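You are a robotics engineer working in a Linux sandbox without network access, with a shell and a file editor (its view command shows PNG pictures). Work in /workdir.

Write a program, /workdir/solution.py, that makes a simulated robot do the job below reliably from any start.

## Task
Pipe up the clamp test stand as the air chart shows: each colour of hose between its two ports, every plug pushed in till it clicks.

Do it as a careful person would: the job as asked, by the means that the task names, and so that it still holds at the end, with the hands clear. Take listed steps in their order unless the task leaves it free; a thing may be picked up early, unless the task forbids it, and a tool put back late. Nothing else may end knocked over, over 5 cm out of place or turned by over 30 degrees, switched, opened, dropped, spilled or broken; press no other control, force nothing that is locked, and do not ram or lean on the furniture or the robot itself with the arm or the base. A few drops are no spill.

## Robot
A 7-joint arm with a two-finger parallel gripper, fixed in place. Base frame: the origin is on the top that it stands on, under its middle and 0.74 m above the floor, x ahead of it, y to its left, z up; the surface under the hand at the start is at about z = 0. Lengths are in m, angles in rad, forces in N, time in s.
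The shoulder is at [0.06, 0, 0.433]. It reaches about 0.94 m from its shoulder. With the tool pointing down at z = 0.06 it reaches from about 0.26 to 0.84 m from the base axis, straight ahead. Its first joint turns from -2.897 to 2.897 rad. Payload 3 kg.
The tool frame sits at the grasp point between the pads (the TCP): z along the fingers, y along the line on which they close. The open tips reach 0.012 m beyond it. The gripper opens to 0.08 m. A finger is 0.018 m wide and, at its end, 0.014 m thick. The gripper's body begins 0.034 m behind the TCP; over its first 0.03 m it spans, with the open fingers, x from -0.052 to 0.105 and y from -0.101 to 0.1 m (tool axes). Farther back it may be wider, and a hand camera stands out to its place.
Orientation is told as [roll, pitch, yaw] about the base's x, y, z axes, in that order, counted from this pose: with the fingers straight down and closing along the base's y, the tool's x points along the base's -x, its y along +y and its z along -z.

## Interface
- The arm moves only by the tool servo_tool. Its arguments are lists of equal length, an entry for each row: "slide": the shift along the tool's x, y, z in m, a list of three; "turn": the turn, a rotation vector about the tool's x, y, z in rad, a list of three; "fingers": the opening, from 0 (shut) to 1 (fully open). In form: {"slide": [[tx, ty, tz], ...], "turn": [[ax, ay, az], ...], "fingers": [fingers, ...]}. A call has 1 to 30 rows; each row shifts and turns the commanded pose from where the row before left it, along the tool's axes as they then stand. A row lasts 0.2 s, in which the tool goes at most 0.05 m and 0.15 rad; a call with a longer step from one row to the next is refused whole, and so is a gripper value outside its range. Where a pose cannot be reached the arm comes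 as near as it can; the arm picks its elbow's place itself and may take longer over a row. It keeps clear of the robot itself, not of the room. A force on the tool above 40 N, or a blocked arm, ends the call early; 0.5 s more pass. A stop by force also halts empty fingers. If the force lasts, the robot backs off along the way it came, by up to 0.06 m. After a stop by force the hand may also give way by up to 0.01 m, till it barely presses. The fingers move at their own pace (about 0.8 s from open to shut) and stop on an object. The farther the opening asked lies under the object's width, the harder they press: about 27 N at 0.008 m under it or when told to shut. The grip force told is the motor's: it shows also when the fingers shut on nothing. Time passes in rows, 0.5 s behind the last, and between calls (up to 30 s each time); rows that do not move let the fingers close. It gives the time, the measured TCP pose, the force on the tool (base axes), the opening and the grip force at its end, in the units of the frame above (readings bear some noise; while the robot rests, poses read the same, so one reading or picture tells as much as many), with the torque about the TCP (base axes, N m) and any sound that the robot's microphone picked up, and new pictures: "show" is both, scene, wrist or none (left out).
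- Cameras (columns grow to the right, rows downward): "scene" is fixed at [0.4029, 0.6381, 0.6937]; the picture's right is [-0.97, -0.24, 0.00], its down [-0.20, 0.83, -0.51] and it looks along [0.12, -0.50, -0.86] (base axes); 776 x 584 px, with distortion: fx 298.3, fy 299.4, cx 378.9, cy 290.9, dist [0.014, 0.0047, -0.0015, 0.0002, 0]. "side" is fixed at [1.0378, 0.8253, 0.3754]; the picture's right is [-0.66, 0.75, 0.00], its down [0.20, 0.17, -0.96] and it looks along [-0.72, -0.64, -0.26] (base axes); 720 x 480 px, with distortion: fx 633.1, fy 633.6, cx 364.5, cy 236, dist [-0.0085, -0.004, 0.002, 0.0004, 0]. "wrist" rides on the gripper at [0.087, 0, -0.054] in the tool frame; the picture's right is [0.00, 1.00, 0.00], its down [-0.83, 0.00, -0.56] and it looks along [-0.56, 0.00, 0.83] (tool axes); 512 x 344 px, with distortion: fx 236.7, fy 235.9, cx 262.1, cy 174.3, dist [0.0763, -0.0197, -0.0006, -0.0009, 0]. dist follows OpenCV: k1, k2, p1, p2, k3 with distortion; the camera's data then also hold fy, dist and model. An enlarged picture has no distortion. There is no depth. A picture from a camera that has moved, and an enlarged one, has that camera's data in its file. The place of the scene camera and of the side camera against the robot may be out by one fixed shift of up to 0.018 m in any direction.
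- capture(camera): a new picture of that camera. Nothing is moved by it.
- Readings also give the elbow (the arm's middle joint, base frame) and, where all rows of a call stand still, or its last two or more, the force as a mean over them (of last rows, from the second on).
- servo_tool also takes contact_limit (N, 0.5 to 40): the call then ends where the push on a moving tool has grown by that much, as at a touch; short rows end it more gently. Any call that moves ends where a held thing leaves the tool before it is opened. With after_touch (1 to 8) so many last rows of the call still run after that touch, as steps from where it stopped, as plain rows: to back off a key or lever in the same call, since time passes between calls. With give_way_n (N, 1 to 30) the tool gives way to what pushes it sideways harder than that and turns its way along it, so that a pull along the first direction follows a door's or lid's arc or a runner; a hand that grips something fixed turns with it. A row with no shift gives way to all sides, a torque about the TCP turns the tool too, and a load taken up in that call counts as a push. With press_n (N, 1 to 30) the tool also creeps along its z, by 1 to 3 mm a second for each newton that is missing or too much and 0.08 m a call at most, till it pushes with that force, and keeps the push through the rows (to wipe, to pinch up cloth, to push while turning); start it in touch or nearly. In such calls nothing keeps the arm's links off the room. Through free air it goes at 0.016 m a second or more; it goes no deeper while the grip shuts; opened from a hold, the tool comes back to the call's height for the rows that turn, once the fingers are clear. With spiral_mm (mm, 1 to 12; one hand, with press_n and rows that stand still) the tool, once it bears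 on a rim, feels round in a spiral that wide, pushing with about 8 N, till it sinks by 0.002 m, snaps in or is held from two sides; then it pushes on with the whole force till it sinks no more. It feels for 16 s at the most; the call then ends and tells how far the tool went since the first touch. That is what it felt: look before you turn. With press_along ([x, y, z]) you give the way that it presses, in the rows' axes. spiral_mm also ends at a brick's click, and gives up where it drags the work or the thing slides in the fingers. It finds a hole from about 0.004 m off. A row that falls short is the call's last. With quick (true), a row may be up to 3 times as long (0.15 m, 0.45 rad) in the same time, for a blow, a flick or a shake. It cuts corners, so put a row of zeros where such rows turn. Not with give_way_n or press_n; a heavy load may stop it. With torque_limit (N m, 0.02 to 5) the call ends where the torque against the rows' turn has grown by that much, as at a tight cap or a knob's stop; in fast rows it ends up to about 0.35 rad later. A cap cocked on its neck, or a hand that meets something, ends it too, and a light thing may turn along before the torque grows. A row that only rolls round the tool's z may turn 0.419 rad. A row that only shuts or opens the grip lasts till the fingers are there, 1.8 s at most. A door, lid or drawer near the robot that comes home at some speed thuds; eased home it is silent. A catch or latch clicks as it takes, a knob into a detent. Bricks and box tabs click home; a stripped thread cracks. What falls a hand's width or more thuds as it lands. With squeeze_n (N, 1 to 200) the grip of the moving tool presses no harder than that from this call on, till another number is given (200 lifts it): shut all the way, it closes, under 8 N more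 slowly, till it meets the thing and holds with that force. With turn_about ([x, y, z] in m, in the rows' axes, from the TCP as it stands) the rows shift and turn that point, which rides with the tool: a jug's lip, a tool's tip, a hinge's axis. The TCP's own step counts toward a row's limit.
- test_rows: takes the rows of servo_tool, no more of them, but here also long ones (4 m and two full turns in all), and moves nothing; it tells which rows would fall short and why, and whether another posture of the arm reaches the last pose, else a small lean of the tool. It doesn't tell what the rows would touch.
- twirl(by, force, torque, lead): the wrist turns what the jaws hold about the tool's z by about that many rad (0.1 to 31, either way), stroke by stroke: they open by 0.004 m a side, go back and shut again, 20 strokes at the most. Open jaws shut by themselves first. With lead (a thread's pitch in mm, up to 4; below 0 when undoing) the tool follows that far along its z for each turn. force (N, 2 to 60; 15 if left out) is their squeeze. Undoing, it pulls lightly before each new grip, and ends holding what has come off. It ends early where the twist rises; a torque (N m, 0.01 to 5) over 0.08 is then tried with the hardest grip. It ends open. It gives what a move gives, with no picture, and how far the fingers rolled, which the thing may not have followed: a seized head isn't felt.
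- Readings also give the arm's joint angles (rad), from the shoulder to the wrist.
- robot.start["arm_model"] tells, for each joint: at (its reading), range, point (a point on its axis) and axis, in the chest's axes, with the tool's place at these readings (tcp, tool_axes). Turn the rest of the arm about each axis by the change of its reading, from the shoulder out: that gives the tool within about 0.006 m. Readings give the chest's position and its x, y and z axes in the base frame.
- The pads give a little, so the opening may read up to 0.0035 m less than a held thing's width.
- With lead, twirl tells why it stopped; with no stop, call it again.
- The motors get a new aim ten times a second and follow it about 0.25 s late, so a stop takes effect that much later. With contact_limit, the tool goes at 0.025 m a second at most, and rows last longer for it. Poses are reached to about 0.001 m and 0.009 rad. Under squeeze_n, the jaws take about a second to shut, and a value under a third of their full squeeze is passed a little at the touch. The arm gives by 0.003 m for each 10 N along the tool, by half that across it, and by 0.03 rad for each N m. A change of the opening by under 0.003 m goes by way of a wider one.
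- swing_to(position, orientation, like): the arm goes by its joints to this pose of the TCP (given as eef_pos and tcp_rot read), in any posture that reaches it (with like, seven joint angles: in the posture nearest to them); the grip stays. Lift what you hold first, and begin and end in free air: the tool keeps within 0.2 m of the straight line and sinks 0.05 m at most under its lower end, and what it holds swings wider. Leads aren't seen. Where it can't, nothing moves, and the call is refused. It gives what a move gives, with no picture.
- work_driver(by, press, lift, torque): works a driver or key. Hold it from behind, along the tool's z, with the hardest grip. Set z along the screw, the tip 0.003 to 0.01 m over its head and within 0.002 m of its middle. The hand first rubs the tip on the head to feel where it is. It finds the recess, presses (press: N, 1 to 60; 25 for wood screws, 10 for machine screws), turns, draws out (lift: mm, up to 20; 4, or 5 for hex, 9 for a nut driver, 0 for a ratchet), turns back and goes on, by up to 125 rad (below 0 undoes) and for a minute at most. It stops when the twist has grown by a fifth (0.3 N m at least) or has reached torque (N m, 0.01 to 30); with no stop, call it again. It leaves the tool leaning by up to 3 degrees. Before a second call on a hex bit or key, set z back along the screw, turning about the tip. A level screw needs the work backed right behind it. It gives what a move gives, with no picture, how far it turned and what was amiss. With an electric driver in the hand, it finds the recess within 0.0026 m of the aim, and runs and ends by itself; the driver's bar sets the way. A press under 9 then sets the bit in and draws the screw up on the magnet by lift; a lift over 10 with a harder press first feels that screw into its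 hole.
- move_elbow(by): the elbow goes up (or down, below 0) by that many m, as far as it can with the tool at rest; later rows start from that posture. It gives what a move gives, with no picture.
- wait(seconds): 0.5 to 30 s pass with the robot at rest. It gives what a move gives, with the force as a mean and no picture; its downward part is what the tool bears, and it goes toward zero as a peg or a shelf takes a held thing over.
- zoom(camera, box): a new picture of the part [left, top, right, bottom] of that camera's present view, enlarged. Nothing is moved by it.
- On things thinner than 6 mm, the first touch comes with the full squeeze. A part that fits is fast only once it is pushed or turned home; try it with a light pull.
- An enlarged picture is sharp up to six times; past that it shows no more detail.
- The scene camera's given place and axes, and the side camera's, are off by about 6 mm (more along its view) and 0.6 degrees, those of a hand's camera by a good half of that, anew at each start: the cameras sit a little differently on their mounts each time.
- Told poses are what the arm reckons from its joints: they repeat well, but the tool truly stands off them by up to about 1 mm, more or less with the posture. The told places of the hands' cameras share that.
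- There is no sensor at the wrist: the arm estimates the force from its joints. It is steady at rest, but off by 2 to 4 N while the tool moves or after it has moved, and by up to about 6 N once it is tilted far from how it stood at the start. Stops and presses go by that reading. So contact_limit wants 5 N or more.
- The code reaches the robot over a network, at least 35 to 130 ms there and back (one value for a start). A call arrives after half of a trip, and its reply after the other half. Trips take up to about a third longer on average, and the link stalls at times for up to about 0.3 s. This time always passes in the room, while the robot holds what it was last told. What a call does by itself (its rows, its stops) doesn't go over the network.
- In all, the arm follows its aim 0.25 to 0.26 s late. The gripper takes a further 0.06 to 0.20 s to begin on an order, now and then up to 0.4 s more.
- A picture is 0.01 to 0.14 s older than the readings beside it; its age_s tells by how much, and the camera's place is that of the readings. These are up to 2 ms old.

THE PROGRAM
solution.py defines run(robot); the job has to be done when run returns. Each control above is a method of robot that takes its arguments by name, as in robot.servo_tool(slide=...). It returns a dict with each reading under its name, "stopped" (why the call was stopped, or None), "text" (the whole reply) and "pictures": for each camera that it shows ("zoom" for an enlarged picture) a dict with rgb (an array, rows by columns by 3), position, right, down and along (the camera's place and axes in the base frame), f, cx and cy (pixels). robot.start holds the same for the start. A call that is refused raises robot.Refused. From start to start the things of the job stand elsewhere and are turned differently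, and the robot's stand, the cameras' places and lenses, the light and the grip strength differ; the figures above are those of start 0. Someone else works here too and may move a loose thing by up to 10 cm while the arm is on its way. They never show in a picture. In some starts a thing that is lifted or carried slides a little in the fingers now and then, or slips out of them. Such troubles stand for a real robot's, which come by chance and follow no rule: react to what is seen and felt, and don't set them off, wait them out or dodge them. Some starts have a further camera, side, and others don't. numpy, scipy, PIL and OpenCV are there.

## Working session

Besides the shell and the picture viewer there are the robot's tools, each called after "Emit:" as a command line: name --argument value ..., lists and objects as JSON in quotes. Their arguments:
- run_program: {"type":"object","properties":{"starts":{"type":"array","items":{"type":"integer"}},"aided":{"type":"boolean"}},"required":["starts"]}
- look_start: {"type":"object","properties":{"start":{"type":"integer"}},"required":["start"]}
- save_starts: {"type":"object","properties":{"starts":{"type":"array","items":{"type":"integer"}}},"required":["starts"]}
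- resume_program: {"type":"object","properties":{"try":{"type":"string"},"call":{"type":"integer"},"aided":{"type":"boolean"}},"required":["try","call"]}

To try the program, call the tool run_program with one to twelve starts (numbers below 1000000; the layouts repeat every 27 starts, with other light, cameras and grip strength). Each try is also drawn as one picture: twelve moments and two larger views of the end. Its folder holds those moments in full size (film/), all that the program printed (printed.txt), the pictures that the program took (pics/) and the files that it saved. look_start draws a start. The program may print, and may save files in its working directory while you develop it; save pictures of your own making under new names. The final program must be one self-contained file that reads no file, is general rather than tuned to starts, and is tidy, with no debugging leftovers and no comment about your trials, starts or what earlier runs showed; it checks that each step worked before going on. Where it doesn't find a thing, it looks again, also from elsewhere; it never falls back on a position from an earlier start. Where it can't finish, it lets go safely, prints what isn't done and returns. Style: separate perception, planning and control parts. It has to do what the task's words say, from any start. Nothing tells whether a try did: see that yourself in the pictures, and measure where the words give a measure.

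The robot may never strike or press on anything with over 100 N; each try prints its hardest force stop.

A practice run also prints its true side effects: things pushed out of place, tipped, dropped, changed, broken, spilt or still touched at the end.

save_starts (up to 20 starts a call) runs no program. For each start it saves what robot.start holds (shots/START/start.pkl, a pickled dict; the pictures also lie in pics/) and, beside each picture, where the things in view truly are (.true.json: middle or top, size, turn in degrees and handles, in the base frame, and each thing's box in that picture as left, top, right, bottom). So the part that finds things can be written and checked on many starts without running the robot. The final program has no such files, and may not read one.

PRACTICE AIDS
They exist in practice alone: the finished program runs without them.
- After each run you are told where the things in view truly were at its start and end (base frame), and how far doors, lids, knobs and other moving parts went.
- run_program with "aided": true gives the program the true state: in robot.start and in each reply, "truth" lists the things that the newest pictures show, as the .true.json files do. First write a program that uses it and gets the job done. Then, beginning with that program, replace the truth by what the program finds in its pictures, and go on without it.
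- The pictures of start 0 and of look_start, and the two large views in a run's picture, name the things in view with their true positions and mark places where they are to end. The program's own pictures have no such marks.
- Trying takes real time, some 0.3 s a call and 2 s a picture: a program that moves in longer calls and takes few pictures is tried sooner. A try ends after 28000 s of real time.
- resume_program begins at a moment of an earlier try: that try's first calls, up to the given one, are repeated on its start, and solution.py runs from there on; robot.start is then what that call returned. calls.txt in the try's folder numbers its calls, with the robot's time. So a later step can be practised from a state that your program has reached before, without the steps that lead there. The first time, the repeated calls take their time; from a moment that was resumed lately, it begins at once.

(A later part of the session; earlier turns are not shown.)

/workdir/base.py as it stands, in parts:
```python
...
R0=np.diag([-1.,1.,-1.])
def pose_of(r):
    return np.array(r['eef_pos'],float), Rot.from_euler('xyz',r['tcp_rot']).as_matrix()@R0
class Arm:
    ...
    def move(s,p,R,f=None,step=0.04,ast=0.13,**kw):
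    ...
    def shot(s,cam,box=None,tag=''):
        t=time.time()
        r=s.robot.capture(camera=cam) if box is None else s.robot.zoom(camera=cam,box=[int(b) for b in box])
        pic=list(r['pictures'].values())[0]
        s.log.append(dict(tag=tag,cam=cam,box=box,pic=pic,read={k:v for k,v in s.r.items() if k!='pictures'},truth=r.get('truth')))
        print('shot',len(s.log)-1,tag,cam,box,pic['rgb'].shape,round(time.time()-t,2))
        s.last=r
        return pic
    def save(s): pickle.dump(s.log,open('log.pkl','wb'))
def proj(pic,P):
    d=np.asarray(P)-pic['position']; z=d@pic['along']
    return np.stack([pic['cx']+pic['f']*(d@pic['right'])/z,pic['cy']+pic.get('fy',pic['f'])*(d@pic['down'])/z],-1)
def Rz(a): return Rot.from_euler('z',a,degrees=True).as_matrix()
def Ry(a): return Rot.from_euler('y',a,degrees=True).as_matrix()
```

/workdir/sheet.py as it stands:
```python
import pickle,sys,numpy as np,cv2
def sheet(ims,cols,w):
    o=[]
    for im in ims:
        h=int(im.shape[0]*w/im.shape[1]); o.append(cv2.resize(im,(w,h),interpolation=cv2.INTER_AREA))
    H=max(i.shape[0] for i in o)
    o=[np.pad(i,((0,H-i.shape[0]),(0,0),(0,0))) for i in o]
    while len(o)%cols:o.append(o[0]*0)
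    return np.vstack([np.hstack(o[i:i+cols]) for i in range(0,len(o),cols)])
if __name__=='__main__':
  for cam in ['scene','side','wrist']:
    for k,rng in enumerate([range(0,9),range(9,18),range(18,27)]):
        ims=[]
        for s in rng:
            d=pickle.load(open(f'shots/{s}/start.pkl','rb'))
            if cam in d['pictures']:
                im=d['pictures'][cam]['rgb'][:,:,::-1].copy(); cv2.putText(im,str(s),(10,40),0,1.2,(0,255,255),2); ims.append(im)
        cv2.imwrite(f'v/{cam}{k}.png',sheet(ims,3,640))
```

Emit:
run_program --starts '[0]' --aided true

```text
start 0: the program ran to its end; ended at 25 s after 25 calls; force stops 0; side effects: none; picture: runs/003_start0/film.png
truly, at the start (base frame, m): green air hose middle [0.388, 0.358, 0.004]; green air plug middle [0.609, 0.367, 0.007], turned -87.0 degrees; green air plug middle [0.168, 0.343, 0.007], turned -87.0 degrees; black air hose middle [0.412, 0.282, 0.004]; black air plug middle [0.629, 0.319, 0.007], turned -80.0 degrees; black air plug middle [0.196, 0.238, 0.007], turned -79.0 degrees; red air hose middle [0.339, 0.302, 0.004]; red air plug middle [0.559, 0.32, 0.007], turned -85.0 degrees; red air plug middle [0.119, 0.289, 0.007], turned -86.0 degrees; yellow air hose middle [0.54, 0.242, 0.004]; yellow air plug middle [0.761, 0.243, 0.007], turned -89.0 degrees; yellow air plug middle [0.32, 0.234, 0.007], turned -88.0 degrees; blue air hose middle [0.301, 0.217, 0.004]; blue air plug middle [0.522, 0.211, 0.007], turned -92.0 degrees; blue air plug middle [0.081, 0.23, 0.007], turned -93.0 degrees
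truly, at the end (base frame, m): green air hose middle [0.388, 0.358, 0.004]; green air plug middle [0.609, 0.367, 0.007], turned -87.0 degrees; green air plug middle [0.168, 0.343, 0.007], turned -87.0 degrees; black air hose middle [0.412, 0.282, 0.004]; black air plug middle [0.629, 0.319, 0.007], turned -80.0 degrees; black air plug middle [0.196, 0.238, 0.007], turned -79.0 degrees; red air hose middle [0.339, 0.302, 0.004]; red air plug middle [0.559, 0.32, 0.007], turned -85.0 degrees; red air plug middle [0.119, 0.289, 0.007], turned -86.0 degrees; yellow air hose middle [0.54, 0.242, 0.004]; yellow air plug middle [0.761, 0.243, 0.007], turned -89.0 degrees; yellow air plug middle [0.32, 0.234, 0.007], turned -88.0 degrees; blue air hose middle [0.301, 0.217, 0.004]; blue air plug middle [0.522, 0.211, 0.007], turned -92.0 degrees; blue air plug middle [0.081, 0.23, 0.007], turned -93.0 degrees; air chart middle [0.446, -0.106, 0.133], turned -180.0 degrees
[ 0.1966,  0.1744, -0.9648]), 'along': array([-0.7217, -0.6404, -0.2628]), 'f': 1515.0, 'cx': 397.3, 'cy': 514.7, 'age_s': 0.106}
time_s: 10.8
eef_pos: [0.5795, 0.3996, 0.2495]
tcp_rot: [0.004, -0.001, -0.874]
ft_force: [0.5, -0.1, -0.9]
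wrist_torque: [0.01, -0.04, 0.03]
grip_width: 0.0158
finger_force: 0.0
joint angles: [1.07, 0.592, -0.461, 1.789, 0.339, 0.838, 1.321]
elbow: [0.2062, 0.1912, 0.654]
joints allow a turn about the tool's z of: [1.047, -5.585]
chest position: [0.0, 0.0002, 0.4329]
chest axes: [[1.0, 0.0, 0.0], [0.0, 1.0, 0.0], [0.0, 0.0, 1.0]] dict_keys(['stopped', 'text', 'time_s', 'eef_pos', 'tcp_rot', 'ft_force', 'wrist_torque', 'grip_width', 'finger_force', 'joint angles', 'elbow', "joints allow a turn about the tool's z of", 'chest position', 'chest axes', 'truth', 'pictures'])
move [0.65 0.13 0.2 ] err mm [2.1 0.2 1. ] rot [-0.0017  0.0016  0.0051] F [-0.1, 0.1, -0.3] w 0.0798 stop None t 13.2 q [0.407, 0.862, -0.305, 1.368, 0.3, 1.55, 0.026]
shot 3 top wrist None (344, 512, 3) 0.82
shot 4 top wrist [128, 46, 384, 302] (346, 512, 3) 0.41
move [0.48 0.13 0.2 ] err mm [-0.6 -0.4  0.1] rot [-0.0017 -0.0024  0.0031] F [1.9, -1.5, -0.2] w 0.0798 stop None t 15.2 q [0.553, 0.408, -0.309, 2.161, 0.265, 1.192, 0.054]
shot 5 top wrist None (344, 512, 3) 0.5
shot 6 top wrist [128, 46, 384, 302] (346, 512, 3) 0.42
move [0.3  0.13 0.2 ] err mm [-0.1  1.   0.5] rot [-0.0017 -0.0024  0.0031] F [-0.5, -1.7, -0.1] w 0.0798 stop None t 17.1 q [0.639, 0.021, -0.248, 2.745, 0.265, 0.951, 0.169]
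shot 7 top wrist None (344, 512, 3) 0.49
shot 8 top wrist [128, 46, 384, 302] (346, 512, 3) 0.41
move [0.25 0.2  0.2 ] err mm [ 1.2  0.1 -0.2] rot [ 0.004   0.005  -0.0122] F [0.4, -1.2, 1.2] w 0.0798 stop None t 20.7 q [-0.087, -0.375, 1.211, 3.03, 0.988, 0.431, 1.74]
shot 9 front wrist None (344, 512, 3) 0.89
shot 10 front wrist [128, 86, 384, 258] (346, 512, 3) 0.43
move [0.42 0.2  0.2 ] err mm [0.2 0.9 0.2] rot [0.002  0.002  0.0068] F [0.9, -1.4, -0.6] w 0.0798 stop None t 22.6 q [-1.335, -0.333, 1.974, 2.641, 0.728, 0.473, 1.555]
shot 11 front wrist None (344, 512, 3) 0.45
shot 12 front wrist [128, 86, 384, 258] (346, 512, 3) 0.41
move [0.62 0.2  0.2 ] err mm [-0.2  0.2  0.9] rot [-0.005  -0.003  -0.0012] F [0.5, 0.1, -0.3] w 0.0798 stop None t 24.8 q [-1.941, -0.737, 2.251, 2.002, 0.803, 0.801, 1.408]
shot 13 front wrist None (344, 512, 3) 0.51
shot 14 front wrist [128, 86, 384, 258] (346, 512, 3) 0.47
shot 15 full wrist [0, 0, 512, 344] (346, 512, 3) 0.38
```

```bash
cd /workdir; ls runs/003_start0 runs/003_start0/pics; head -c 2500 runs/003_start0/printed.txt | cut -c1-900; cat runs/003_start0/calls.txt | cut -c1-200 | head; python3 -c "
import pickle,cv2
from sheet import sheet
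L=pickle.load(open('runs/003_start0/log.pkl','rb'))
cv2.imwrite('v/a.png',sheet([l['pic']['rgb'][:,:,::-1] for l in L[:3]],2,720))
cv2.imwrite('v/b.png',sheet([l['pic']['rgb'][:,:,::-1] for l in L[3:15]],3,512))
"
```

```text
runs/003_start0:
calls.txt
film
film.png
log.pkl
pics
printed.txt
solution.py

runs/003_start0/pics:
000_scene.json
000_scene.png
000_side.json
000_side.png
000_wrist.json
000_wrist.png
002_zoom.json
002_zoom.png
005_zoom.json
005_zoom.png
007_zoom.json
007_zoom.png
010_wrist.json
010_wrist.png
011_zoom.json
011_zoom.png
013_wrist.json
013_wrist.png
014_zoom.json
014_zoom.png
016_wrist.json
016_wrist.png
017_zoom.json
017_zoom.png
020_wrist.json
020_wrist.png
021_zoom.json
021_zoom.png
023_wrist.json
023_wrist.png
024_zoom.json
024_zoom.png
026_wrist.json
026_wrist.png
027_zoom.json
027_zoom.png
028_zoom.json
028_zoom.png
/workdir/runs/003_start0 dict_keys(['stopped', 'text', 'time_s', 'eef_pos', 'tcp_rot', 'ft_force', 'wrist_torque', 'grip_width', 'finger_force', 'joint angles', 'elbow', 'chest position', 'chest axes', 'truth', 'pictures', 'arm_model']) ['Refused', 'start']
[{'name': 'green air hose', 'centre': [0.388, 0.358, 0.004], 'corners': [[0.588, 0.366, 0.007], [0.189, 0.344, 0.007], [0.189, 0.344, 0.007], [0.588, 0.366, 0.007]], 'top_z': 0.007}, {'name': 'green air plug', 'centre': [0.609, 0.367, 0.007], 'size': [0.014, 0.016, 0.045], 'yaw': -87.0, 'tilt': 90, 'foot_top_z': [-0.003, 0.017]}, {'name': 'green air plug', 'centre': [0.168, 0.343, 0.007], 'size': [0.014, 0.016, 0.045], 'yaw': -87.0, 'tilt': 90, 'foot_top_z': [-0.003, 0.017]}, {'name': 'black air hose', 'centre': [0.412, 0.282, 0.004], 'corners': [[0.609, 0.316, 0.007], [0.216, 0.242, 0.007], [0.216, 0.242, 0.007], [0.609, 0.316, 0.007]], 'top_z': 0.007}, {'name': 'black air plug',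 'centre': [0.629, 0.319, 0.007], 'size': [0.014, 0.016, 0.045], 'yaw': -80.0, 'tilt': 90, 'foot_top_z': [-0.003, 0.017]}, {'name': 'black air plug', 'centre': [0.196, 0.238, 0.007], 'size': [0.014, 0.016, 0.045
1 4.2 s servo_tool
2 4.3 s zoom
3 7.5 s servo_tool
4 7.6 s zoom
5 10.8 s servo_tool
6 10.8 s zoom
7 13.2 s servo_tool
8 13.3 s capture
9 13.4 s zoom
10 15.2 s servo_tool
```

View /workdir/v/a.png

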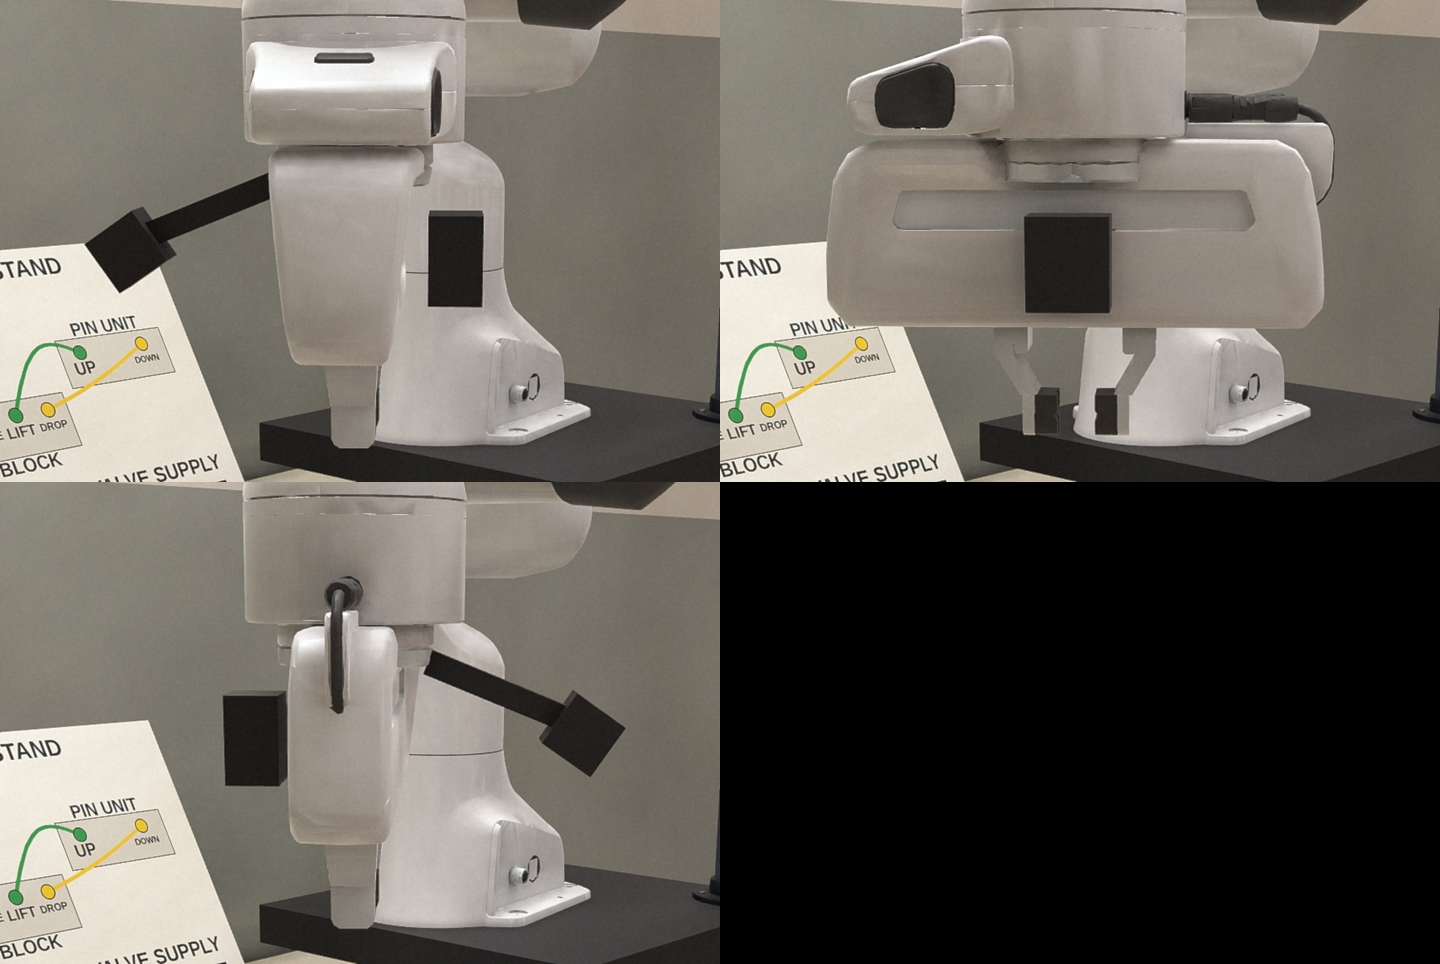

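View /workdir/v/b.png

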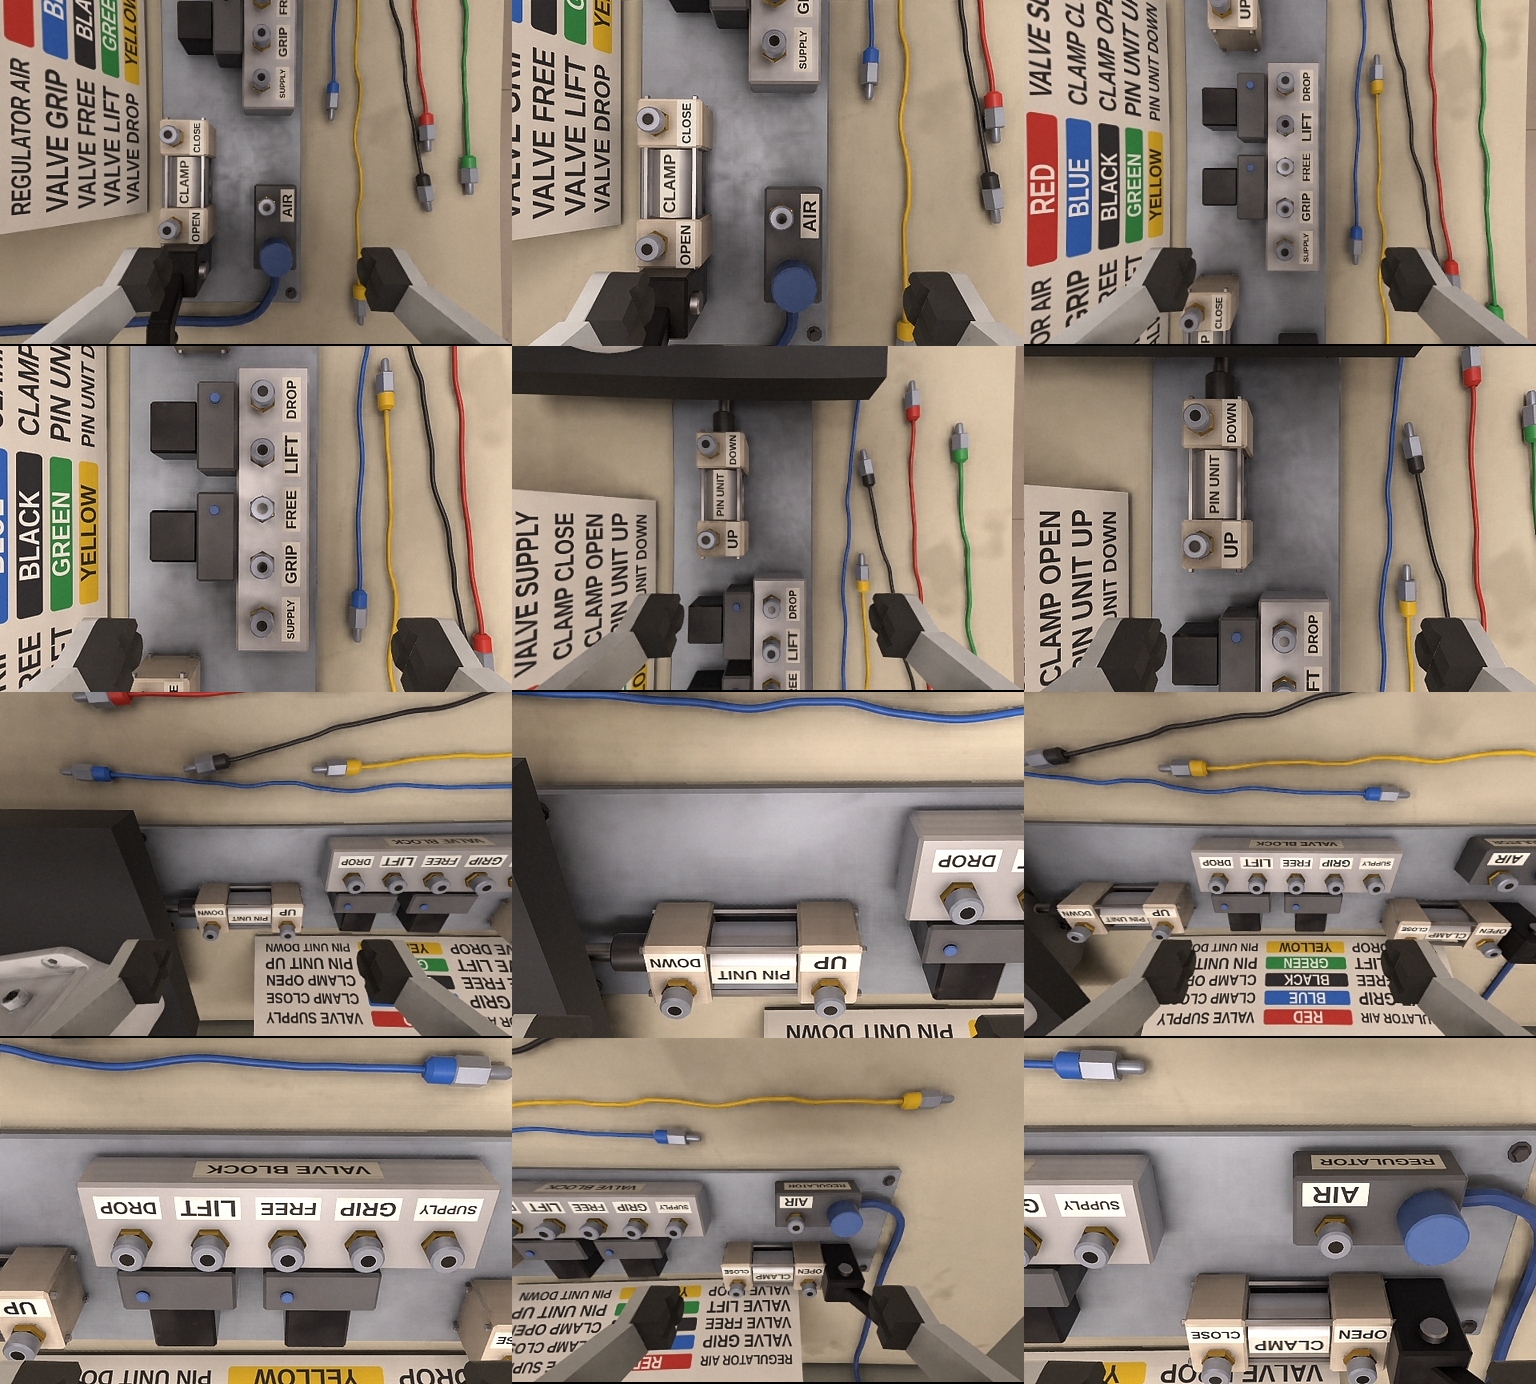

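```bash
cd /workdir; cat > m1.py <<'E'
from base import *
np.set_printoptions(precision=4,suppress=True)
L=pickle.load(open('runs/003_start0/log.pkl','rb'))
def ray(pic,u):
    K=np.array([[pic['f'],0,pic['cx']],[0,pic.get('fy',pic['f']),pic['cy']],[0,0,1]])
    x=cv2.undistortPoints(np.array([[u]],float),K,np.array(pic.get('dist',np.zeros(5)),float))[0,0]
    d=pic['along']+x[0]*pic['right']+x[1]*pic['down']; return d/np.linalg.norm(d)
def tool(i,u,ax=1,off=0):
    pic=L[i]['pic'];p,R=pose_of(L[i]['read'])
    o=R.T@(pic['position']-p);d=R.T@ray(pic,u)
    off=off*np.sign(o[ax])
    return o+d*(off-o[ax])/d[ax]
def tri(obs):
    A=np.zeros((3,3));b=np.zeros(3);rs=[]
    for i,u in obs:
        k=i-3; u=(u[0]-512*(k%3),u[1]-346*(k//3))
        pic=L[i]['pic'];d=ray(pic,u);M=np.eye(3)-np.outer(d,d);A+=M;b+=M@pic['position'];rs.append((M,pic['position']))
    P=np.linalg.solve(A,b); return P,[round(1000*np.linalg.norm(M@(P-o)),1) for M,o in rs]
def onz(i,u,z):
    k=i-3; u=(u[0]-512*(k%3),u[1]-346*(k//3));pic=L[i]['pic'];d=ray(pic,u);return pic['position']+d*(z-pic['position'][2])/d[2]
if __name__=='__main__':
  for n,u,o in [('tipL',(332,447),.02),('tipR',(375,447),.02),('bodyLb',(290,364),.1),('bodyRb',(392,364),.1),('bodyLt',(270,155),.09),('bodyRt',(422,155),.09),('box',(483,306),.017),('box',(428,306),.017),('box',(483,215),.017),('cam',(85,245),.012),('cam',(120,292),.012),('cam',(175,254),-.012),('cam',(140,207),-.012),('l7',(243,60),0),('l7',(464,60),0)]:
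    print(n,tool(0,u,1,o))
  for n,u,o in [('body',(828,240),0),('body',(845,326),0.02),('body',(1324,240),0),('box',(1025,312),.052),('box',(1110,312),.052),('tip',(1023,434),.009),('tip',(1059,434),.009),('tip',(1096,434),.009),('tip',(1129,434),.009),('knee',(1022,398),.009),('f',(995,350),.01),('f',(1157,350),.01),('f',(1030,340),.01),('grip',(848,100),0),('conn',(1333,150),0)]:
    print(n,tool(1,(u[0]-720,u[1]),0,o))
  print('supply',tri([(4,(774,42)),(6,(261,625)),(12,(447,1254)),(14,(1089,1256))]))
  print('grip',tri([(6,(262,567)),(12,(367,1254))]))
  print('free',tri([(6,(262,509)),(12,(287,1254))]))
  print('lift',tri([(6,(262,450)),(12,(207,1254))]))
  print('drop',tri([(6,(262,391)),(12,(127,1254)),(10,(968,913))]))
  print('air',tri([(4,(781,218)),(14,(1335,1247))]))
  print('close',tri([(4,(648,117)),(14,(1216,1372))]))
  print('open',tri([(4,(648,250)),(14,(1362,1371))]))
  print('up',tri([(8,(1195,547)),(10,(831,1008))]))
  print('down',tri([(8,(1195,415)),(10,(674,1008))]))
  print('knob',tri([(4,(795,291)),(14,(1435,1238))]))
  print('platform top corner',tri([(7,(888,373)),(9,(135,812))]))
  print('plate corner',onz(13,(899,1168),.01),onz(3,(300,301),.01),onz(6,(129,500),.01),onz(6,(316,680),.01),onz(9,(150,826),.01))
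  print('valve',tri([(6,(308,369)),(12,(77,1181))]),tri([(6,(306,650)),(12,(499,1186))]),tri([(6,(238,369)),(12,(92,1266))]))
  print('sol',tri([(6,(198,382)),(12,(122,1309))]),tri([(6,(150,403)),(12,(156,1345))]),tri([(6,(150,562)),(12,(350,1345))]))
  print('reg',tri([(4,(822,188)),(14,(1300,1178))]))
  print('pin',tri([(8,(1245,399)),(10,(645,947))]),tri([(8,(1245,570)),(10,(860,947))]))
E
python3 m1.py
```

```text
tipL [ 0.0118 -0.02    0.0095]
tipR [-0.0058 -0.02    0.0094]
bodyLb [ 0.0204 -0.1    -0.0386]
bodyRb [-0.0153 -0.1    -0.0388]
bodyLt [ 0.0269 -0.09   -0.1094]
bodyRt [-0.0253 -0.09   -0.1094]
box [-0.0491 -0.017  -0.0479]
box [-0.0271 -0.017  -0.0479]
box [-0.0486 -0.017  -0.0837]
cam [ 0.1108 -0.012  -0.0712]
cam [ 0.0976 -0.012  -0.0524]
cam [ 0.0788  0.012  -0.0653]
cam [ 0.0926  0.012  -0.0845]
l7 [ 0.0467  0.     -0.1425]
l7 [-0.0407  0.     -0.1425]
body [ 0.     -0.1043 -0.0704]
body [-0.02   -0.0947 -0.0379]
body [ 0.      0.0981 -0.0706]
box [-0.052  -0.019  -0.0479]
box [-0.052   0.0132 -0.048 ]
tip [-0.009  -0.0248  0.0084]
tip [-0.009  -0.0098  0.0083]
tip [-0.009   0.0056  0.0082]
tip [-0.009   0.0193  0.0082]
knee [-0.009  -0.0249 -0.0068]
f [-0.01   -0.0356 -0.0269]
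f [-0.01    0.0307 -0.0271]
f [-0.01   -0.0211 -0.031 ]
grip [ 0.     -0.0934 -0.1257]
conn [ 0.      0.1005 -0.106 ]
supply (array([0.5149, 0.1284, 0.0574]), [np.float64(0.4), np.float64(0.8), np.float64(2.0), np.float64(1.7)])
grip (array([0.4736, 0.1283, 0.0544]), [np.float64(0.3), np.float64(0.3)])
free (array([0.4312, 0.1282, 0.0545]), [np.float64(0.3), np.float64(0.3)])
lift (array([0.3884, 0.1282, 0.0548]), [np.float64(0.0), np.float64(0.0)])
drop (array([0.3471, 0.1285, 0.0584]), [np.float64(0.5), np.float64(1.8), np.float64(1.4)])
air (array([0.6427, 0.1339, 0.0601]), [np.float64(0.1), np.float64(0.1)])
close (array([0.5724, 0.0398, 0.0649]), [np.float64(0.9), np.float64(0.9)])
open (array([0.6642, 0.0405, 0.0654]), [np.float64(0.8), np.float64(0.8)])
up (array([0.2785, 0.0672, 0.0709]), [np.float64(0.1), np.float64(0.1)])
down (array([0.1883, 0.067 , 0.0704]), [np.float64(0.0), np.float64(0.0)])
knob (array([0.6919, 0.1439, 0.0662]), [np.float64(1.0), np.float64(1.0)])
platform top corner (array([0.1497, 0.2217, 0.0909]), [np.float64(10.1), np.float64(10.1)])
plate corner [0.7565 0.1774 0.01  ] [0.7593 0.175  0.01  ] [0.4227 0.0122 0.01  ] [0.579  0.1753 0.01  ] [0.1269 0.1769 0.01  ]
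valve (array([0.3223, 0.1636, 0.0396]), [np.float64(0.0), np.float64(0.0)]) (array([0.5399, 0.1625, 0.0407]), [np.float64(0.4), np.float64(0.4)]) (array([0.3218, 0.1094, 0.0423]), [np.float64(1.7), np.float64(1.7)])
sol (array([0.3344, 0.0796, 0.0469]), [np.float64(1.0), np.float64(1.0)]) (array([0.3488, 0.0415, 0.0416]), [np.float64(0.8), np.float64(0.8)]) (array([0.4736, 0.0419, 0.0416]), [np.float64(1.3), np.float64(1.3)])
reg (array([0.6232, 0.1656, 0.0437]), [np.float64(1.4), np.float64(1.4)])
pin (array([0.1722, 0.099 , 0.0541]), [np.float64(0.7), np.float64(0.7)]) (array([0.2957, 0.0993, 0.0547]), [np.float64(1.2), np.float64(1.2)])
```

```bash
cd /workdir; cat >> base.py <<'E'
class Kin:
    def __init__(s,start):
        m=start['arm_model']; c=np.array(start['chest position'])
        s.at=np.array(m['at']); s.lo,s.hi=np.array(m['range']).T
        s.pt=np.array(m['point'])+c; s.ax=np.array(m['axis']); s.ax/=np.linalg.norm(s.ax,axis=1)[:,None]
        s.tcp=np.array(m['tcp'])+c; s.R=Rot.from_matrix(np.array(m['tool_axes']).T).as_matrix()
        s.K=[np.cross(np.eye(3),a) for a in s.ax]; s.K2=[k@k for k in s.K]
    def fk(s,q):
        R=np.eye(3);t=np.zeros(3);P=[];A=[]
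        for i,d in enumerate(q-s.at):
            P.append(R@s.pt[i]+t);A.append(R@s.ax[i])
            R=R@(np.eye(3)+np.sin(d)*s.K[i]+(1-np.cos(d))*s.K2[i]); t=P[-1]-R@s.pt[i]
        return R@s.tcp+t,R@s.R,np.array(P),np.array(A)
    def ik(s,p,R,q,it=60,centre=0.0):
        q=np.array(q,float)
        for k in range(it):
            x,Q,P,A=s.fk(q)
            e=np.r_[p-x,0.3*Rot.from_matrix(R@Q.T).as_rotvec()]
            if np.linalg.norm(e)<1e-4 and (centre==0 or k>it-8): break
            J=np.vstack([np.cross(A,x-P).T,0.3*A.T])
            Ji=J.T@np.linalg.inv(J@J.T+1e-4*np.eye(6))
            dq=Ji@e
            if centre and k<it-8:
                g=np.exp(-(q-s.lo)/.3)-np.exp(-(s.hi-q)/.3)-0.05*q*np.array([0,0,1,0,0,0,0])
                dq+=centre*(g-Ji@(J@g))
            dq*=min(1,0.4/np.abs(dq).max())
            q=np.clip(q+dq,s.lo,s.hi)
        return q,np.linalg.norm(e)
def hand(phi,pitch):
    """tool x has azimuth phi; pitch>0: fingers point toward phi"""
    return Rz(phi-180)@Ry(pitch)@R0
E
cat > k1.py <<'E'
from base import *
np.set_printoptions(precision=2,suppress=True,linewidth=200)
st=pickle.load(open('shots/0/start.pkl','rb'));K=Kin(st)
L=pickle.load(open('runs/003_start0/log.pkl','rb'))
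for l in L[::4]:
    x,Q,_,_=K.fk(np.array(l['read']['joint angles']));p,R=pose_of(l['read']);print((x-p)*1000,Rot.from_matrix(Q@R.T).as_rotvec()*1000)
print(hand(0,45))
def best(p,R):
    out=[]
    for q7 in [-3,-1,1.5]:
        q,e=K.ik(np.array(p),R,[0.5,0.5,0,2,0,1,q7],100,0.5)
        if e<1e-3: out.append((np.minimum(q-K.lo,K.hi-q).min(),q))
    return max(out,key=lambda x:x[0]) if out else (-1,None)
for n,p in dict(air=[.643,.134,.07],free=[.43,.128,.07],down=[.188,.067,.08]).items():
    for phi in [0,30,45,60,75,90,105,120,150,180]:
        m,q=best(p,hand(phi,-45));print(n,phi,round(m,2),q)
for p,ph in [([.86,.18,.015],0),([.83,.39,.015],0),([.48,.3,.015],0),([.3,.25,.015],0),([.06,.25,.015],180),([.4,.3,.015],180),([.6,.3,.015],180)]:
    m,q=best(p,hand(ph,45));print(p,ph,round(m,2),q)
E
python3 k1.py
```

```text
[-0.54  0.12 -0.88] [-0.48  1.27  1.08]
[-0.39  1.03 -0.26] [0.9  0.83 1.81]
[ 0.18  0.15 -0.38] [-0.87  0.66  0.15]
[ 0.22  0.05 -0.21] [ 0.56 -1.1  -1.72]
[[ 0.71  0.    0.71]
 [ 0.   -1.    0.  ]
 [ 0.71  0.   -0.71]]
air 0 0.46 [ 0.07  1.27  0.2   0.98 -0.04  1.68 -2.92]
air 30 0.44 [ 0.08  1.29  0.37  0.99 -0.49  1.72 -3.19]
air 45 0.35 [ 0.03  1.26  0.49  1.11 -0.74  1.68 -3.29]
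air 60 0.26 [-0.03  1.22  0.59  1.26 -0.97  1.64 -3.38]
air 75 0.17 [-0.08  1.18  0.65  1.42 -1.17  1.57 -3.47]
air 90 0.24 [ 1.26  1.42 -0.99  1.65  0.48  0.97  1.84]
air 105 0.37 [ 1.31  1.36 -0.95  1.81  0.41  0.68  1.7 ]
air 120 0.4 [ 1.34  1.33 -0.91  1.95  0.4   0.39  1.52]
air 150 0.36 [ 1.16  1.23 -0.62  1.97  1.23 -0.21  0.25]
air 180 0.1 [ 0.33  0.79 -0.1   1.93 -2.76  0.37 -3.26]
free 0 0.86 [-0.2   0.79  0.43  2.1  -0.15  1.09 -2.79]
free 30 0.75 [-0.17  0.83  0.51  2.06 -0.52  1.23 -2.9 ]
free 45 0.68 [-0.16  0.84  0.56  2.08 -0.7   1.27 -2.96]
free 60 0.61 [-0.14  0.84  0.6   2.12 -0.88  1.28 -3.04]
free 75 0.54 [-0.12  0.82  0.61  2.19 -1.05  1.28 -3.11]
free 90 0.46 [-0.07  0.77  0.59  2.27 -1.21  1.22 -3.19]
free 105 0.45 [ 1.9   1.28 -0.9   2.42  0.8   0.59  1.63]
free 120 0.47 [ 1.91  1.26 -0.82  2.5   0.89  0.33  1.41]
free 150 0.55 [ 1.18  0.69 -0.59  2.49 -2.04  0.43 -2.98]
free 180 0.12 [ 0.79  0.57 -0.29  2.59 -2.74  0.71 -2.94]
down 0 0.2 [-0.77  0.68  0.64  2.84 -0.7   0.72 -2.46]
down 30 0.24 [-0.56  0.69  0.69  2.79 -0.89  0.89 -2.53]
down 45 0.24 [-0.42  0.67  0.68  2.79 -0.97  0.94 -2.58]
down 60 0.23 [-0.27  0.65  0.66  2.8  -1.06  0.97 -2.63]
down 75 0.21 [-0.11  0.62  0.62  2.82 -1.15  0.97 -2.68]
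down 90 0.18 [ 0.09  0.58  0.55  2.86 -1.25  0.96 -2.72]
down 105 0.14 [ 0.39  0.52  0.39  2.9  -1.34  0.88 -2.75]
down 120 0.1 [ 0.7   0.49  0.21  2.93 -1.47  0.82 -2.74]
down 150 0.05 [ 1.51  0.54 -0.27  2.99 -1.81  0.64 -2.58]
down 180 0.02 [ 2.09  0.72 -0.41  3.02 -2.18  0.62 -2.21]
[0.86, 0.18, 0.015] 0 0.19 [ 0.13  1.54  0.02  0.8  -1.36  0.11 -1.69]
[0.83, 0.39, 0.015] 0 -1 None
[0.48, 0.3, 0.015] 0 0.57 [ 0.78  0.83 -0.07  2.12 -2.29  0.62 -0.15]
[0.3, 0.25, 0.015] 0 0.51 [ 1.27  0.75 -0.18  2.52 -2.18  0.74  0.24]
[0.06, 0.25, 0.015] 180 0.44 [ 1.22  0.73  0.03  2.59  1.43  0.72 -0.25]
[0.4, 0.3, 0.015] 180 0.8 [ 0.61  0.93 -0.02  1.87  0.48  1.09  0.2 ]
[0.6, 0.3, 0.015] 180 0.22 [0.38 1.51 0.06 0.67 0.23 1.7  0.35]
```

```bash
cd /workdir; cat >> base.py <<'E'
def swing(a,p,R,like=None):
    kw={} if like is None else dict(like=[float(x) for x in like])
    t=time.time()
    a.r=a.robot.swing_to(position=[float(x) for x in p],orientation=Rot.from_matrix(R@R0.T).as_euler('xyz').tolist(),**kw)
    q,Q=pose_of(a.r)
    print('swing',np.round(p,4),'err mm',np.round((q-p)*1000,1),'rot',np.round(Rot.from_matrix(Q@R.T).as_rotvec(),4),'F',a.r['ft_force'],'stop',a.r['stopped'],'t',a.r['time_s'],'q',a.r['joint angles'],'like',np.round(like,3) if like is not None else None,round(time.time()-t,1))
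def watch(a,cam,P,w=0.12,tag=''):
    pic=a.robot.start['pictures'].get(cam) if cam!='wrist' else None
    if pic is None: pic=a.robot.capture(camera=cam)['pictures'][cam]
    P=np.array(P);u=proj(pic,P);h=w/2*pic['f']/((P-pic['position'])@pic['along'])
    H,W=pic['rgb'].shape[:2]
    return a.shot(cam,[max(0,u[0]-h),max(0,u[1]-h*2/3),min(W,u[0]+h),min(H,u[1]+h*2/3)],tag)
def plugs(a,c):
    return [t for t in a.last['truth'] if t['name']==c+' air plug']
def hold(a,n=2,f=None,**kw):
    if f is not None:a.f=f
    a.r=a.robot.servo_tool(slide=[[0,0,0]]*n,turn=[[0,0,0]]*n,fingers=[a.f]*n,**kw)
    print('hold',a.r['eef_pos'],a.r['tcp_rot'],a.r['ft_force'],a.r['grip_width'],a.r['finger_force'],a.r['stopped'],a.r['time_s'])
E
cat base.py > solution.py; cat >> solution.py <<'E'
def run(robot):
    a=Arm(robot);K=Kin(robot.start)
    try: go(a,K)
    finally: a.save()
def go(a,K):
    robot=a.robot
    c=np.array([0.168,0.343,0.007]);th=183;n=np.array([np.cos(np.radians(th)),np.sin(np.radians(th)),0])
    R=hand(th,45)
    g=c-0.006*n; g[2]=0.016
    a.move(g+[0,0,0.08],R,f=0.4)
    hold(a);hold(a);hold(a)
    a.move(g+[0,0,0.08],R);a.move(g+[0,0,0.08],R)
    a.move(g+[0,0,0.03],R)
    watch(a,'wrist',c,0.1,'plug')
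    a.move(g,R,contact_limit=8,step=0.005)
    watch(a,'wrist',c,0.1,'plug');watch(a,'scene',c,0.25,'plug')
    hold(a,1,0.0)
    watch(a,'wrist',c,0.1,'plug');print(plugs(a,'green'))
    a.move(g+[0,0,0.13],R,step=0.02)
    watch(a,'wrist',c+[0,0,.13],0.1,'plug');print(plugs(a,'green'))
    watch(a,'scene',c+[0,0,.13],0.25,'plug')
    R=hand(120,-45);p=np.array([0.389,0.20,0.16])
    q,e=K.ik(p,R,[1.91,1.26,-0.82,2.5,0.89,0.33,1.41],100,.5)
    a.move([.3,.3,.17],hand(150,0))
    swing(a,p,R,q)
    watch(a,'side',p,0.7,'plug');print(plugs(a,'green'))
    p=np.array([0.389,0.128,0.105])+0.009*np.array([-.5,.866,0])
    a.move(p,R,step=0.02);a.move(p,R)
    watch(a,'side',p,0.7,'plug');print(plugs(a,'green'))
    watch(a,'side',p-[0,0,.02],0.16,'plug')
    a.shot('wrist');print(a.r['text'])
E
```

```text
(no output)
```

Emit:
run_program --starts '[0]' --aided true

```text
start 0: the program ran to its end; ended at 22 s after 28 calls; force stops 0; side effects: air hose green b is still touched; picture: runs/004_start0/film.png
truly, at the start (base frame, m): green air hose middle [0.388, 0.358, 0.004]; green air plug middle [0.609, 0.367, 0.007], turned -87.0 degrees; green air plug middle [0.168, 0.343, 0.007], turned -87.0 degrees; black air hose middle [0.412, 0.282, 0.004]; black air plug middle [0.629, 0.319, 0.007], turned -80.0 degrees; black air plug middle [0.196, 0.238, 0.007], turned -79.0 degrees; red air hose middle [0.339, 0.302, 0.004]; red air plug middle [0.559, 0.32, 0.007], turned -85.0 degrees; red air plug middle [0.119, 0.289, 0.007], turned -86.0 degrees; yellow air hose middle [0.54, 0.242, 0.004]; yellow air plug middle [0.761, 0.243, 0.007], turned -89.0 degrees; yellow air plug middle [0.32, 0.234, 0.007], turned -88.0 degrees; blue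 air hose middle [0.301, 0.217, 0.004]; blue air plug middle [0.522, 0.211, 0.007], turned -92.0 degrees; blue air plug middle [0.081, 0.23, 0.007], turned -93.0 degrees
truly, at the end (base frame, m): green air hose middle [0.488, 0.214, 0.078]; green air plug middle [0.582, 0.377, 0.007], turned -42.0 degrees; green air plug middle [0.389, 0.128, 0.101], turned -120.0 degrees; black air hose middle [0.412, 0.282, 0.004]; black air plug middle [0.629, 0.319, 0.007], turned -80.0 degrees; black air plug middle [0.196, 0.238, 0.007], turned -79.0 degrees; red air hose middle [0.34, 0.301, 0.004]; red air plug middle [0.559, 0.32, 0.007], turned -83.0 degrees; red air plug middle [0.119, 0.289, 0.007], turned -86.0 degrees; yellow air hose middle [0.54, 0.242, 0.004]; yellow air plug middle [0.761, 0.243, 0.007], turned -89.0 degrees; yellow air plug middle [0.32, 0.234, 0.007], turned -88.0 degrees; blue air hose middle [0.301, 0.217, 0.004]; blue air plug middle [0.522, 0.211, 0.007], turned -92.0 degrees; blue air plug middle [0.081, 0.23, 0.007], turned -93.0 degrees; air chart middle [0.446, -0.106, 0.133], turned -180.0 degrees
: 90, 'foot_top_z': [0.127, 0.148]}]
shot 5 plug scene [np.float64(465.3668013025891), np.float64(292.66834235532576), np.float64(590.3727016816616), np.float64(376.00560927470747)] (584, 776, 3) 1.21
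move [0.3  0.3  0.17] err mm [0.2 0.9 0.7] rot [ 0.0025 -0.0037  0.0056] F [0.5, 0.0, 0.0] w 0.015 stop None t 16.2 q [1.105, 0.155, -0.18, 2.761, 0.115, 0.225, 1.335]
swing [0.389 0.2   0.16 ] err mm [0.1 0.5 0.1] rot [-0.0006  0.0038  0.0017] F [1.2, 0.1, -0.3] stop None t 19.2 q [2.281, 1.133, -1.119, 2.58, 0.67, 0.639, 1.567] like [ 2.288  1.147 -1.12   2.58   0.691  0.644  1.557] 6.3
shot 6 plug side [np.float64(99.62788955484353), np.float64(56.635652479591414), np.float64(578.5813658879472), np.float64(375.9379700349938)] (482, 720, 3) 1.75
[{'name': 'green air plug', 'centre': [0.582, 0.377, 0.007], 'size': [0.014, 0.016, 0.045], 'yaw': -42.0, 'tilt': 90, 'foot_top_z': [-0.003, 0.017]}, {'name': 'green air plug', 'centre': [0.393, 0.193, 0.155], 'size': [0.014, 0.016, 0.045], 'yaw': -120.0, 'tilt': 1, 'foot_top_z': [0.132, 0.178]}]
move [0.3845 0.1358 0.105 ] err mm [-0.5 -0.6 -0.5] rot [ 0.0004 -0.0039  0.0017] F [0.4, 0.2, 0.1] w 0.015 stop None t 20.9 q [2.1, 1.136, -0.885, 2.653, 0.815, 0.374, 1.513]
move [0.3845 0.1358 0.105 ] err mm [ 0.3 -0.3  0.7] rot [ 0.0004 -0.0039 -0.0003] F [0.5, -0.2, -1.0] w 0.015 stop None t 21.6 q [2.1, 1.136, -0.89, 2.651, 0.813, 0.375, 1.511]
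shot 7 plug side [np.float64(86.48409017649985), np.float64(93.74147574267954), np.float64(536.8109675366557), np.float64(393.9593939827834)] (482, 720, 3) 1.16
[{'name': 'green air plug', 'centre': [0.582, 0.377, 0.007], 'size': [0.014, 0.016, 0.045], 'yaw': -42.0, 'tilt': 90, 'foot_top_z': [-0.003, 0.017]}, {'name': 'green air plug', 'centre': [0.389, 0.128, 0.101], 'size': [0.014, 0.016, 0.045], 'yaw': -120.0, 'tilt': 0, 'foot_top_z': [0.078, 0.123]}]
shot 8 plug side [np.float64(260.7357922622848), np.float64(222.03777207269763), np.float64(363.12082371364727), np.float64(290.2944597069393)] (482, 720, 3) 1.09
shot 9  wrist None (344, 512, 3) 0.76
time_s: 21.6
eef_pos: [0.3848, 0.1355, 0.1057]
tcp_rot: [0.005, -0.787, -1.051]
ft_force: [0.5, -0.2, -1.0]
wrist_torque: [0.0, -0.11, 0.01]
grip_width: 0.015
finger_force: 27.0
joint angles: [2.1, 1.136, -0.89, 2.651, 0.813, 0.375, 1.511]
elbow: [-0.0401, 0.2989, 0.5189]
joints allow a turn about the tool's z of: [0.873, -6.283]
chest position: [0.0, 0.0002, 0.4329]
chest axes: [[1.0, 0.0, 0.0], [0.0, 1.0, 0.0], [0.0, 0.0, 1.0]]
```

```bash
cd /workdir; cat > show.py <<'E'
import pickle,cv2,sys,glob
from sheet import sheet
d=sorted(glob.glob('runs/*'))[-1] if len(sys.argv)<2 or sys.argv[1]=='-' else glob.glob('runs/%s*'%sys.argv[1])[0]
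L=pickle.load(open(d+'/log.pkl','rb'))
idx=range(len(L)) if len(sys.argv)<3 else eval(sys.argv[2])
ims=[]
for i in idx:
    im=L[i]['pic']['rgb'][:,:,::-1].copy();cv2.putText(im,'%d %s'%(i,L[i]['tag']),(5,20),0,.6,(255,0,255),2);ims.append(im)
cv2.imwrite('v/a.png',sheet(ims,int(sys.argv[3]) if len(sys.argv)>3 else 3,int(sys.argv[4]) if len(sys.argv)>4 else 512))
E
python3 show.py; head -c 3500 $(ls -d runs/*|tail -1)/printed.txt
```

```text
move [0.174  0.3433 0.096 ] err mm [-0.2  0.4 -0.4] rot [ 0.0016 -0.0033 -0.0028] F [1.7, -2.4, 0.1] w 0.032 stop None t 2.3 q [0.834, 0.534, 0.176, 2.431, 0.742, 0.836, 0.269]
hold [0.1742, 0.3433, 0.0956] [0.0, 0.782, 0.049] [2.2, -2.1, -0.4] 0.032 0.1 None 3.3
hold [0.1742, 0.3434, 0.0956] [0.0, 0.782, 0.049] [2.7, -2.2, -0.5] 0.032 0.0 None 4.3
hold [0.1742, 0.3433, 0.0956] [0.0, 0.782, 0.049] [2.8, -2.2, -0.6] 0.032 0.1 None 5.3
move [0.174  0.3433 0.096 ] err mm [0.1 0.2 0.5] rot [-0.0016  0.0035  0.0051] F [1.6, -2.8, -0.7] w 0.032 stop None t 6.1 q [0.833, 0.536, 0.175, 2.426, 0.731, 0.85, 0.271]
move [0.174  0.3433 0.096 ] err mm [-0.4 -0.6 -0.5] rot [ 0.0001 -0.0014 -0.0034] F [1.8, -2.7, -1.4] w 0.032 stop None t 6.9 q [0.833, 0.534, 0.178, 2.433, 0.742, 0.84, 0.269]
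move [0.174  0.3433 0.046 ] err mm [0.5 0.5 0.1] rot [ 0.     -0.0004 -0.0014] F [0.9, -1.3, -0.1] w 0.032 stop None t 7.8 q [0.852, 0.691, 0.161, 2.353, 0.773, 0.778, 0.208]
shot 0 plug wrist [np.float64(171.91061361543012), np.float64(190.18596914778036), np.float64(350.527615448688), np.float64(309.2639703699523)] (346, 512, 3) 0.7
move [0.174  0.3433 0.016 ] err mm [-0.3  0.1 -0.2] rot [ 0.     -0.0004 -0.0014] F [1.3, -1.9, -1.3] w 0.032 stop None t 10.0 q [0.848, 0.785, 0.166, 2.302, 0.782, 0.737, 0.18]
shot 1 plug wrist [np.float64(145.82485529561478), np.float64(182.95804358848872), np.float64(377.52023509201257), np.float64(337.42163011942057)] (346, 512, 3) 0.47
shot 2 plug scene [np.float64(451.7360703595672), np.float64(320.544470889929), np.float64(557.0358896914817), np.float64(390.74435044453867)] (584, 776, 3) 1.29
hold [0.1737, 0.3434, 0.0158] [0.0, 0.784, 0.058] [2.1, -1.4, -0.3] 0.015 27.0 None 11.5
shot 3 plug wrist [np.float64(146.0727728097203), np.float64(182.91582925517406), np.float64(377.50878388149397), np.float64(337.2065033030231)] (346, 512, 3) 0.64
[{'name': 'green air plug', 'centre': [0.609, 0.367, 0.007], 'size': [0.014, 0.016, 0.045], 'yaw': -87.0, 'tilt': 90, 'foot_top_z': [-0.003, 0.017]}, {'name': 'green air plug', 'centre': [0.168, 0.342, 0.007], 'size': [0.014, 0.016, 0.045], 'yaw': -87.0, 'tilt': 90, 'foot_top_z': [-0.003, 0.017]}]
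move [0.174  0.3433 0.146 ] err mm [ 0.5 -0.6  0.3] rot [-0.0009  0.0036 -0.0047] F [1.2, -2.8, 0.8] w 0.015 stop None t 13.7 q [0.829, 0.379, 0.171, 2.485, 0.714, 0.935, 0.33]
shot 4 plug wrist [np.float64(147.98300644602537), np.float64(182.95655800306236), np.float64(377.80288863299415), np.float64(336.1698127943748)] (346, 512, 3) 0.76
[{'name': 'green air plug', 'centre': [0.579, 0.366, 0.007], 'size': [0.014, 0.016, 0.045], 'yaw': -86.0, 'tilt': 90, 'foot_top_z': [-0.003, 0.017]}, {'name': 'green air plug', 'centre': [0.168, 0.342, 0.137], 'size': [0.014, 0.016, 0.045], 'yaw': -87.0, 'tilt': 90, 'foot_top_z': [0.127, 0.148]}]
shot 5 plug scene [np.float64(465.3668013025891), np.float64(292.66834235532576), np.float64(590.3727016816616), np.float64(376.00560927470747)] (584, 776, 3) 1.21
move [0.3  0.3  0.17] err mm [0.2 0.9 0.7] rot [ 0.0025 -0.0037  0.0056] F [0.5, 0.0, 0.0] w 0.015 stop None t 16.2 q [1.105, 0.155, -0.18, 2.761, 0.115, 0.225, 1.335]
swing [0.389 0.2   0.16 ] err mm [0.1 0.5 0.1] rot [-0.0006  0.0038  0.0017] F [1.2, 0.1, -0.3] stop None t 19.2 q [2.281, 1.133, -1.119, 2.58, 0.67, 0.639, 1.567] like [ 2.288  1.147 -1.12   2.58   0.691  0.644  1.557] 6.3
shot 6 plug side [np.float64(99.62788955484353), np.float64(56.635652479591414), np.float64(578.5813658879472), np.float
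```

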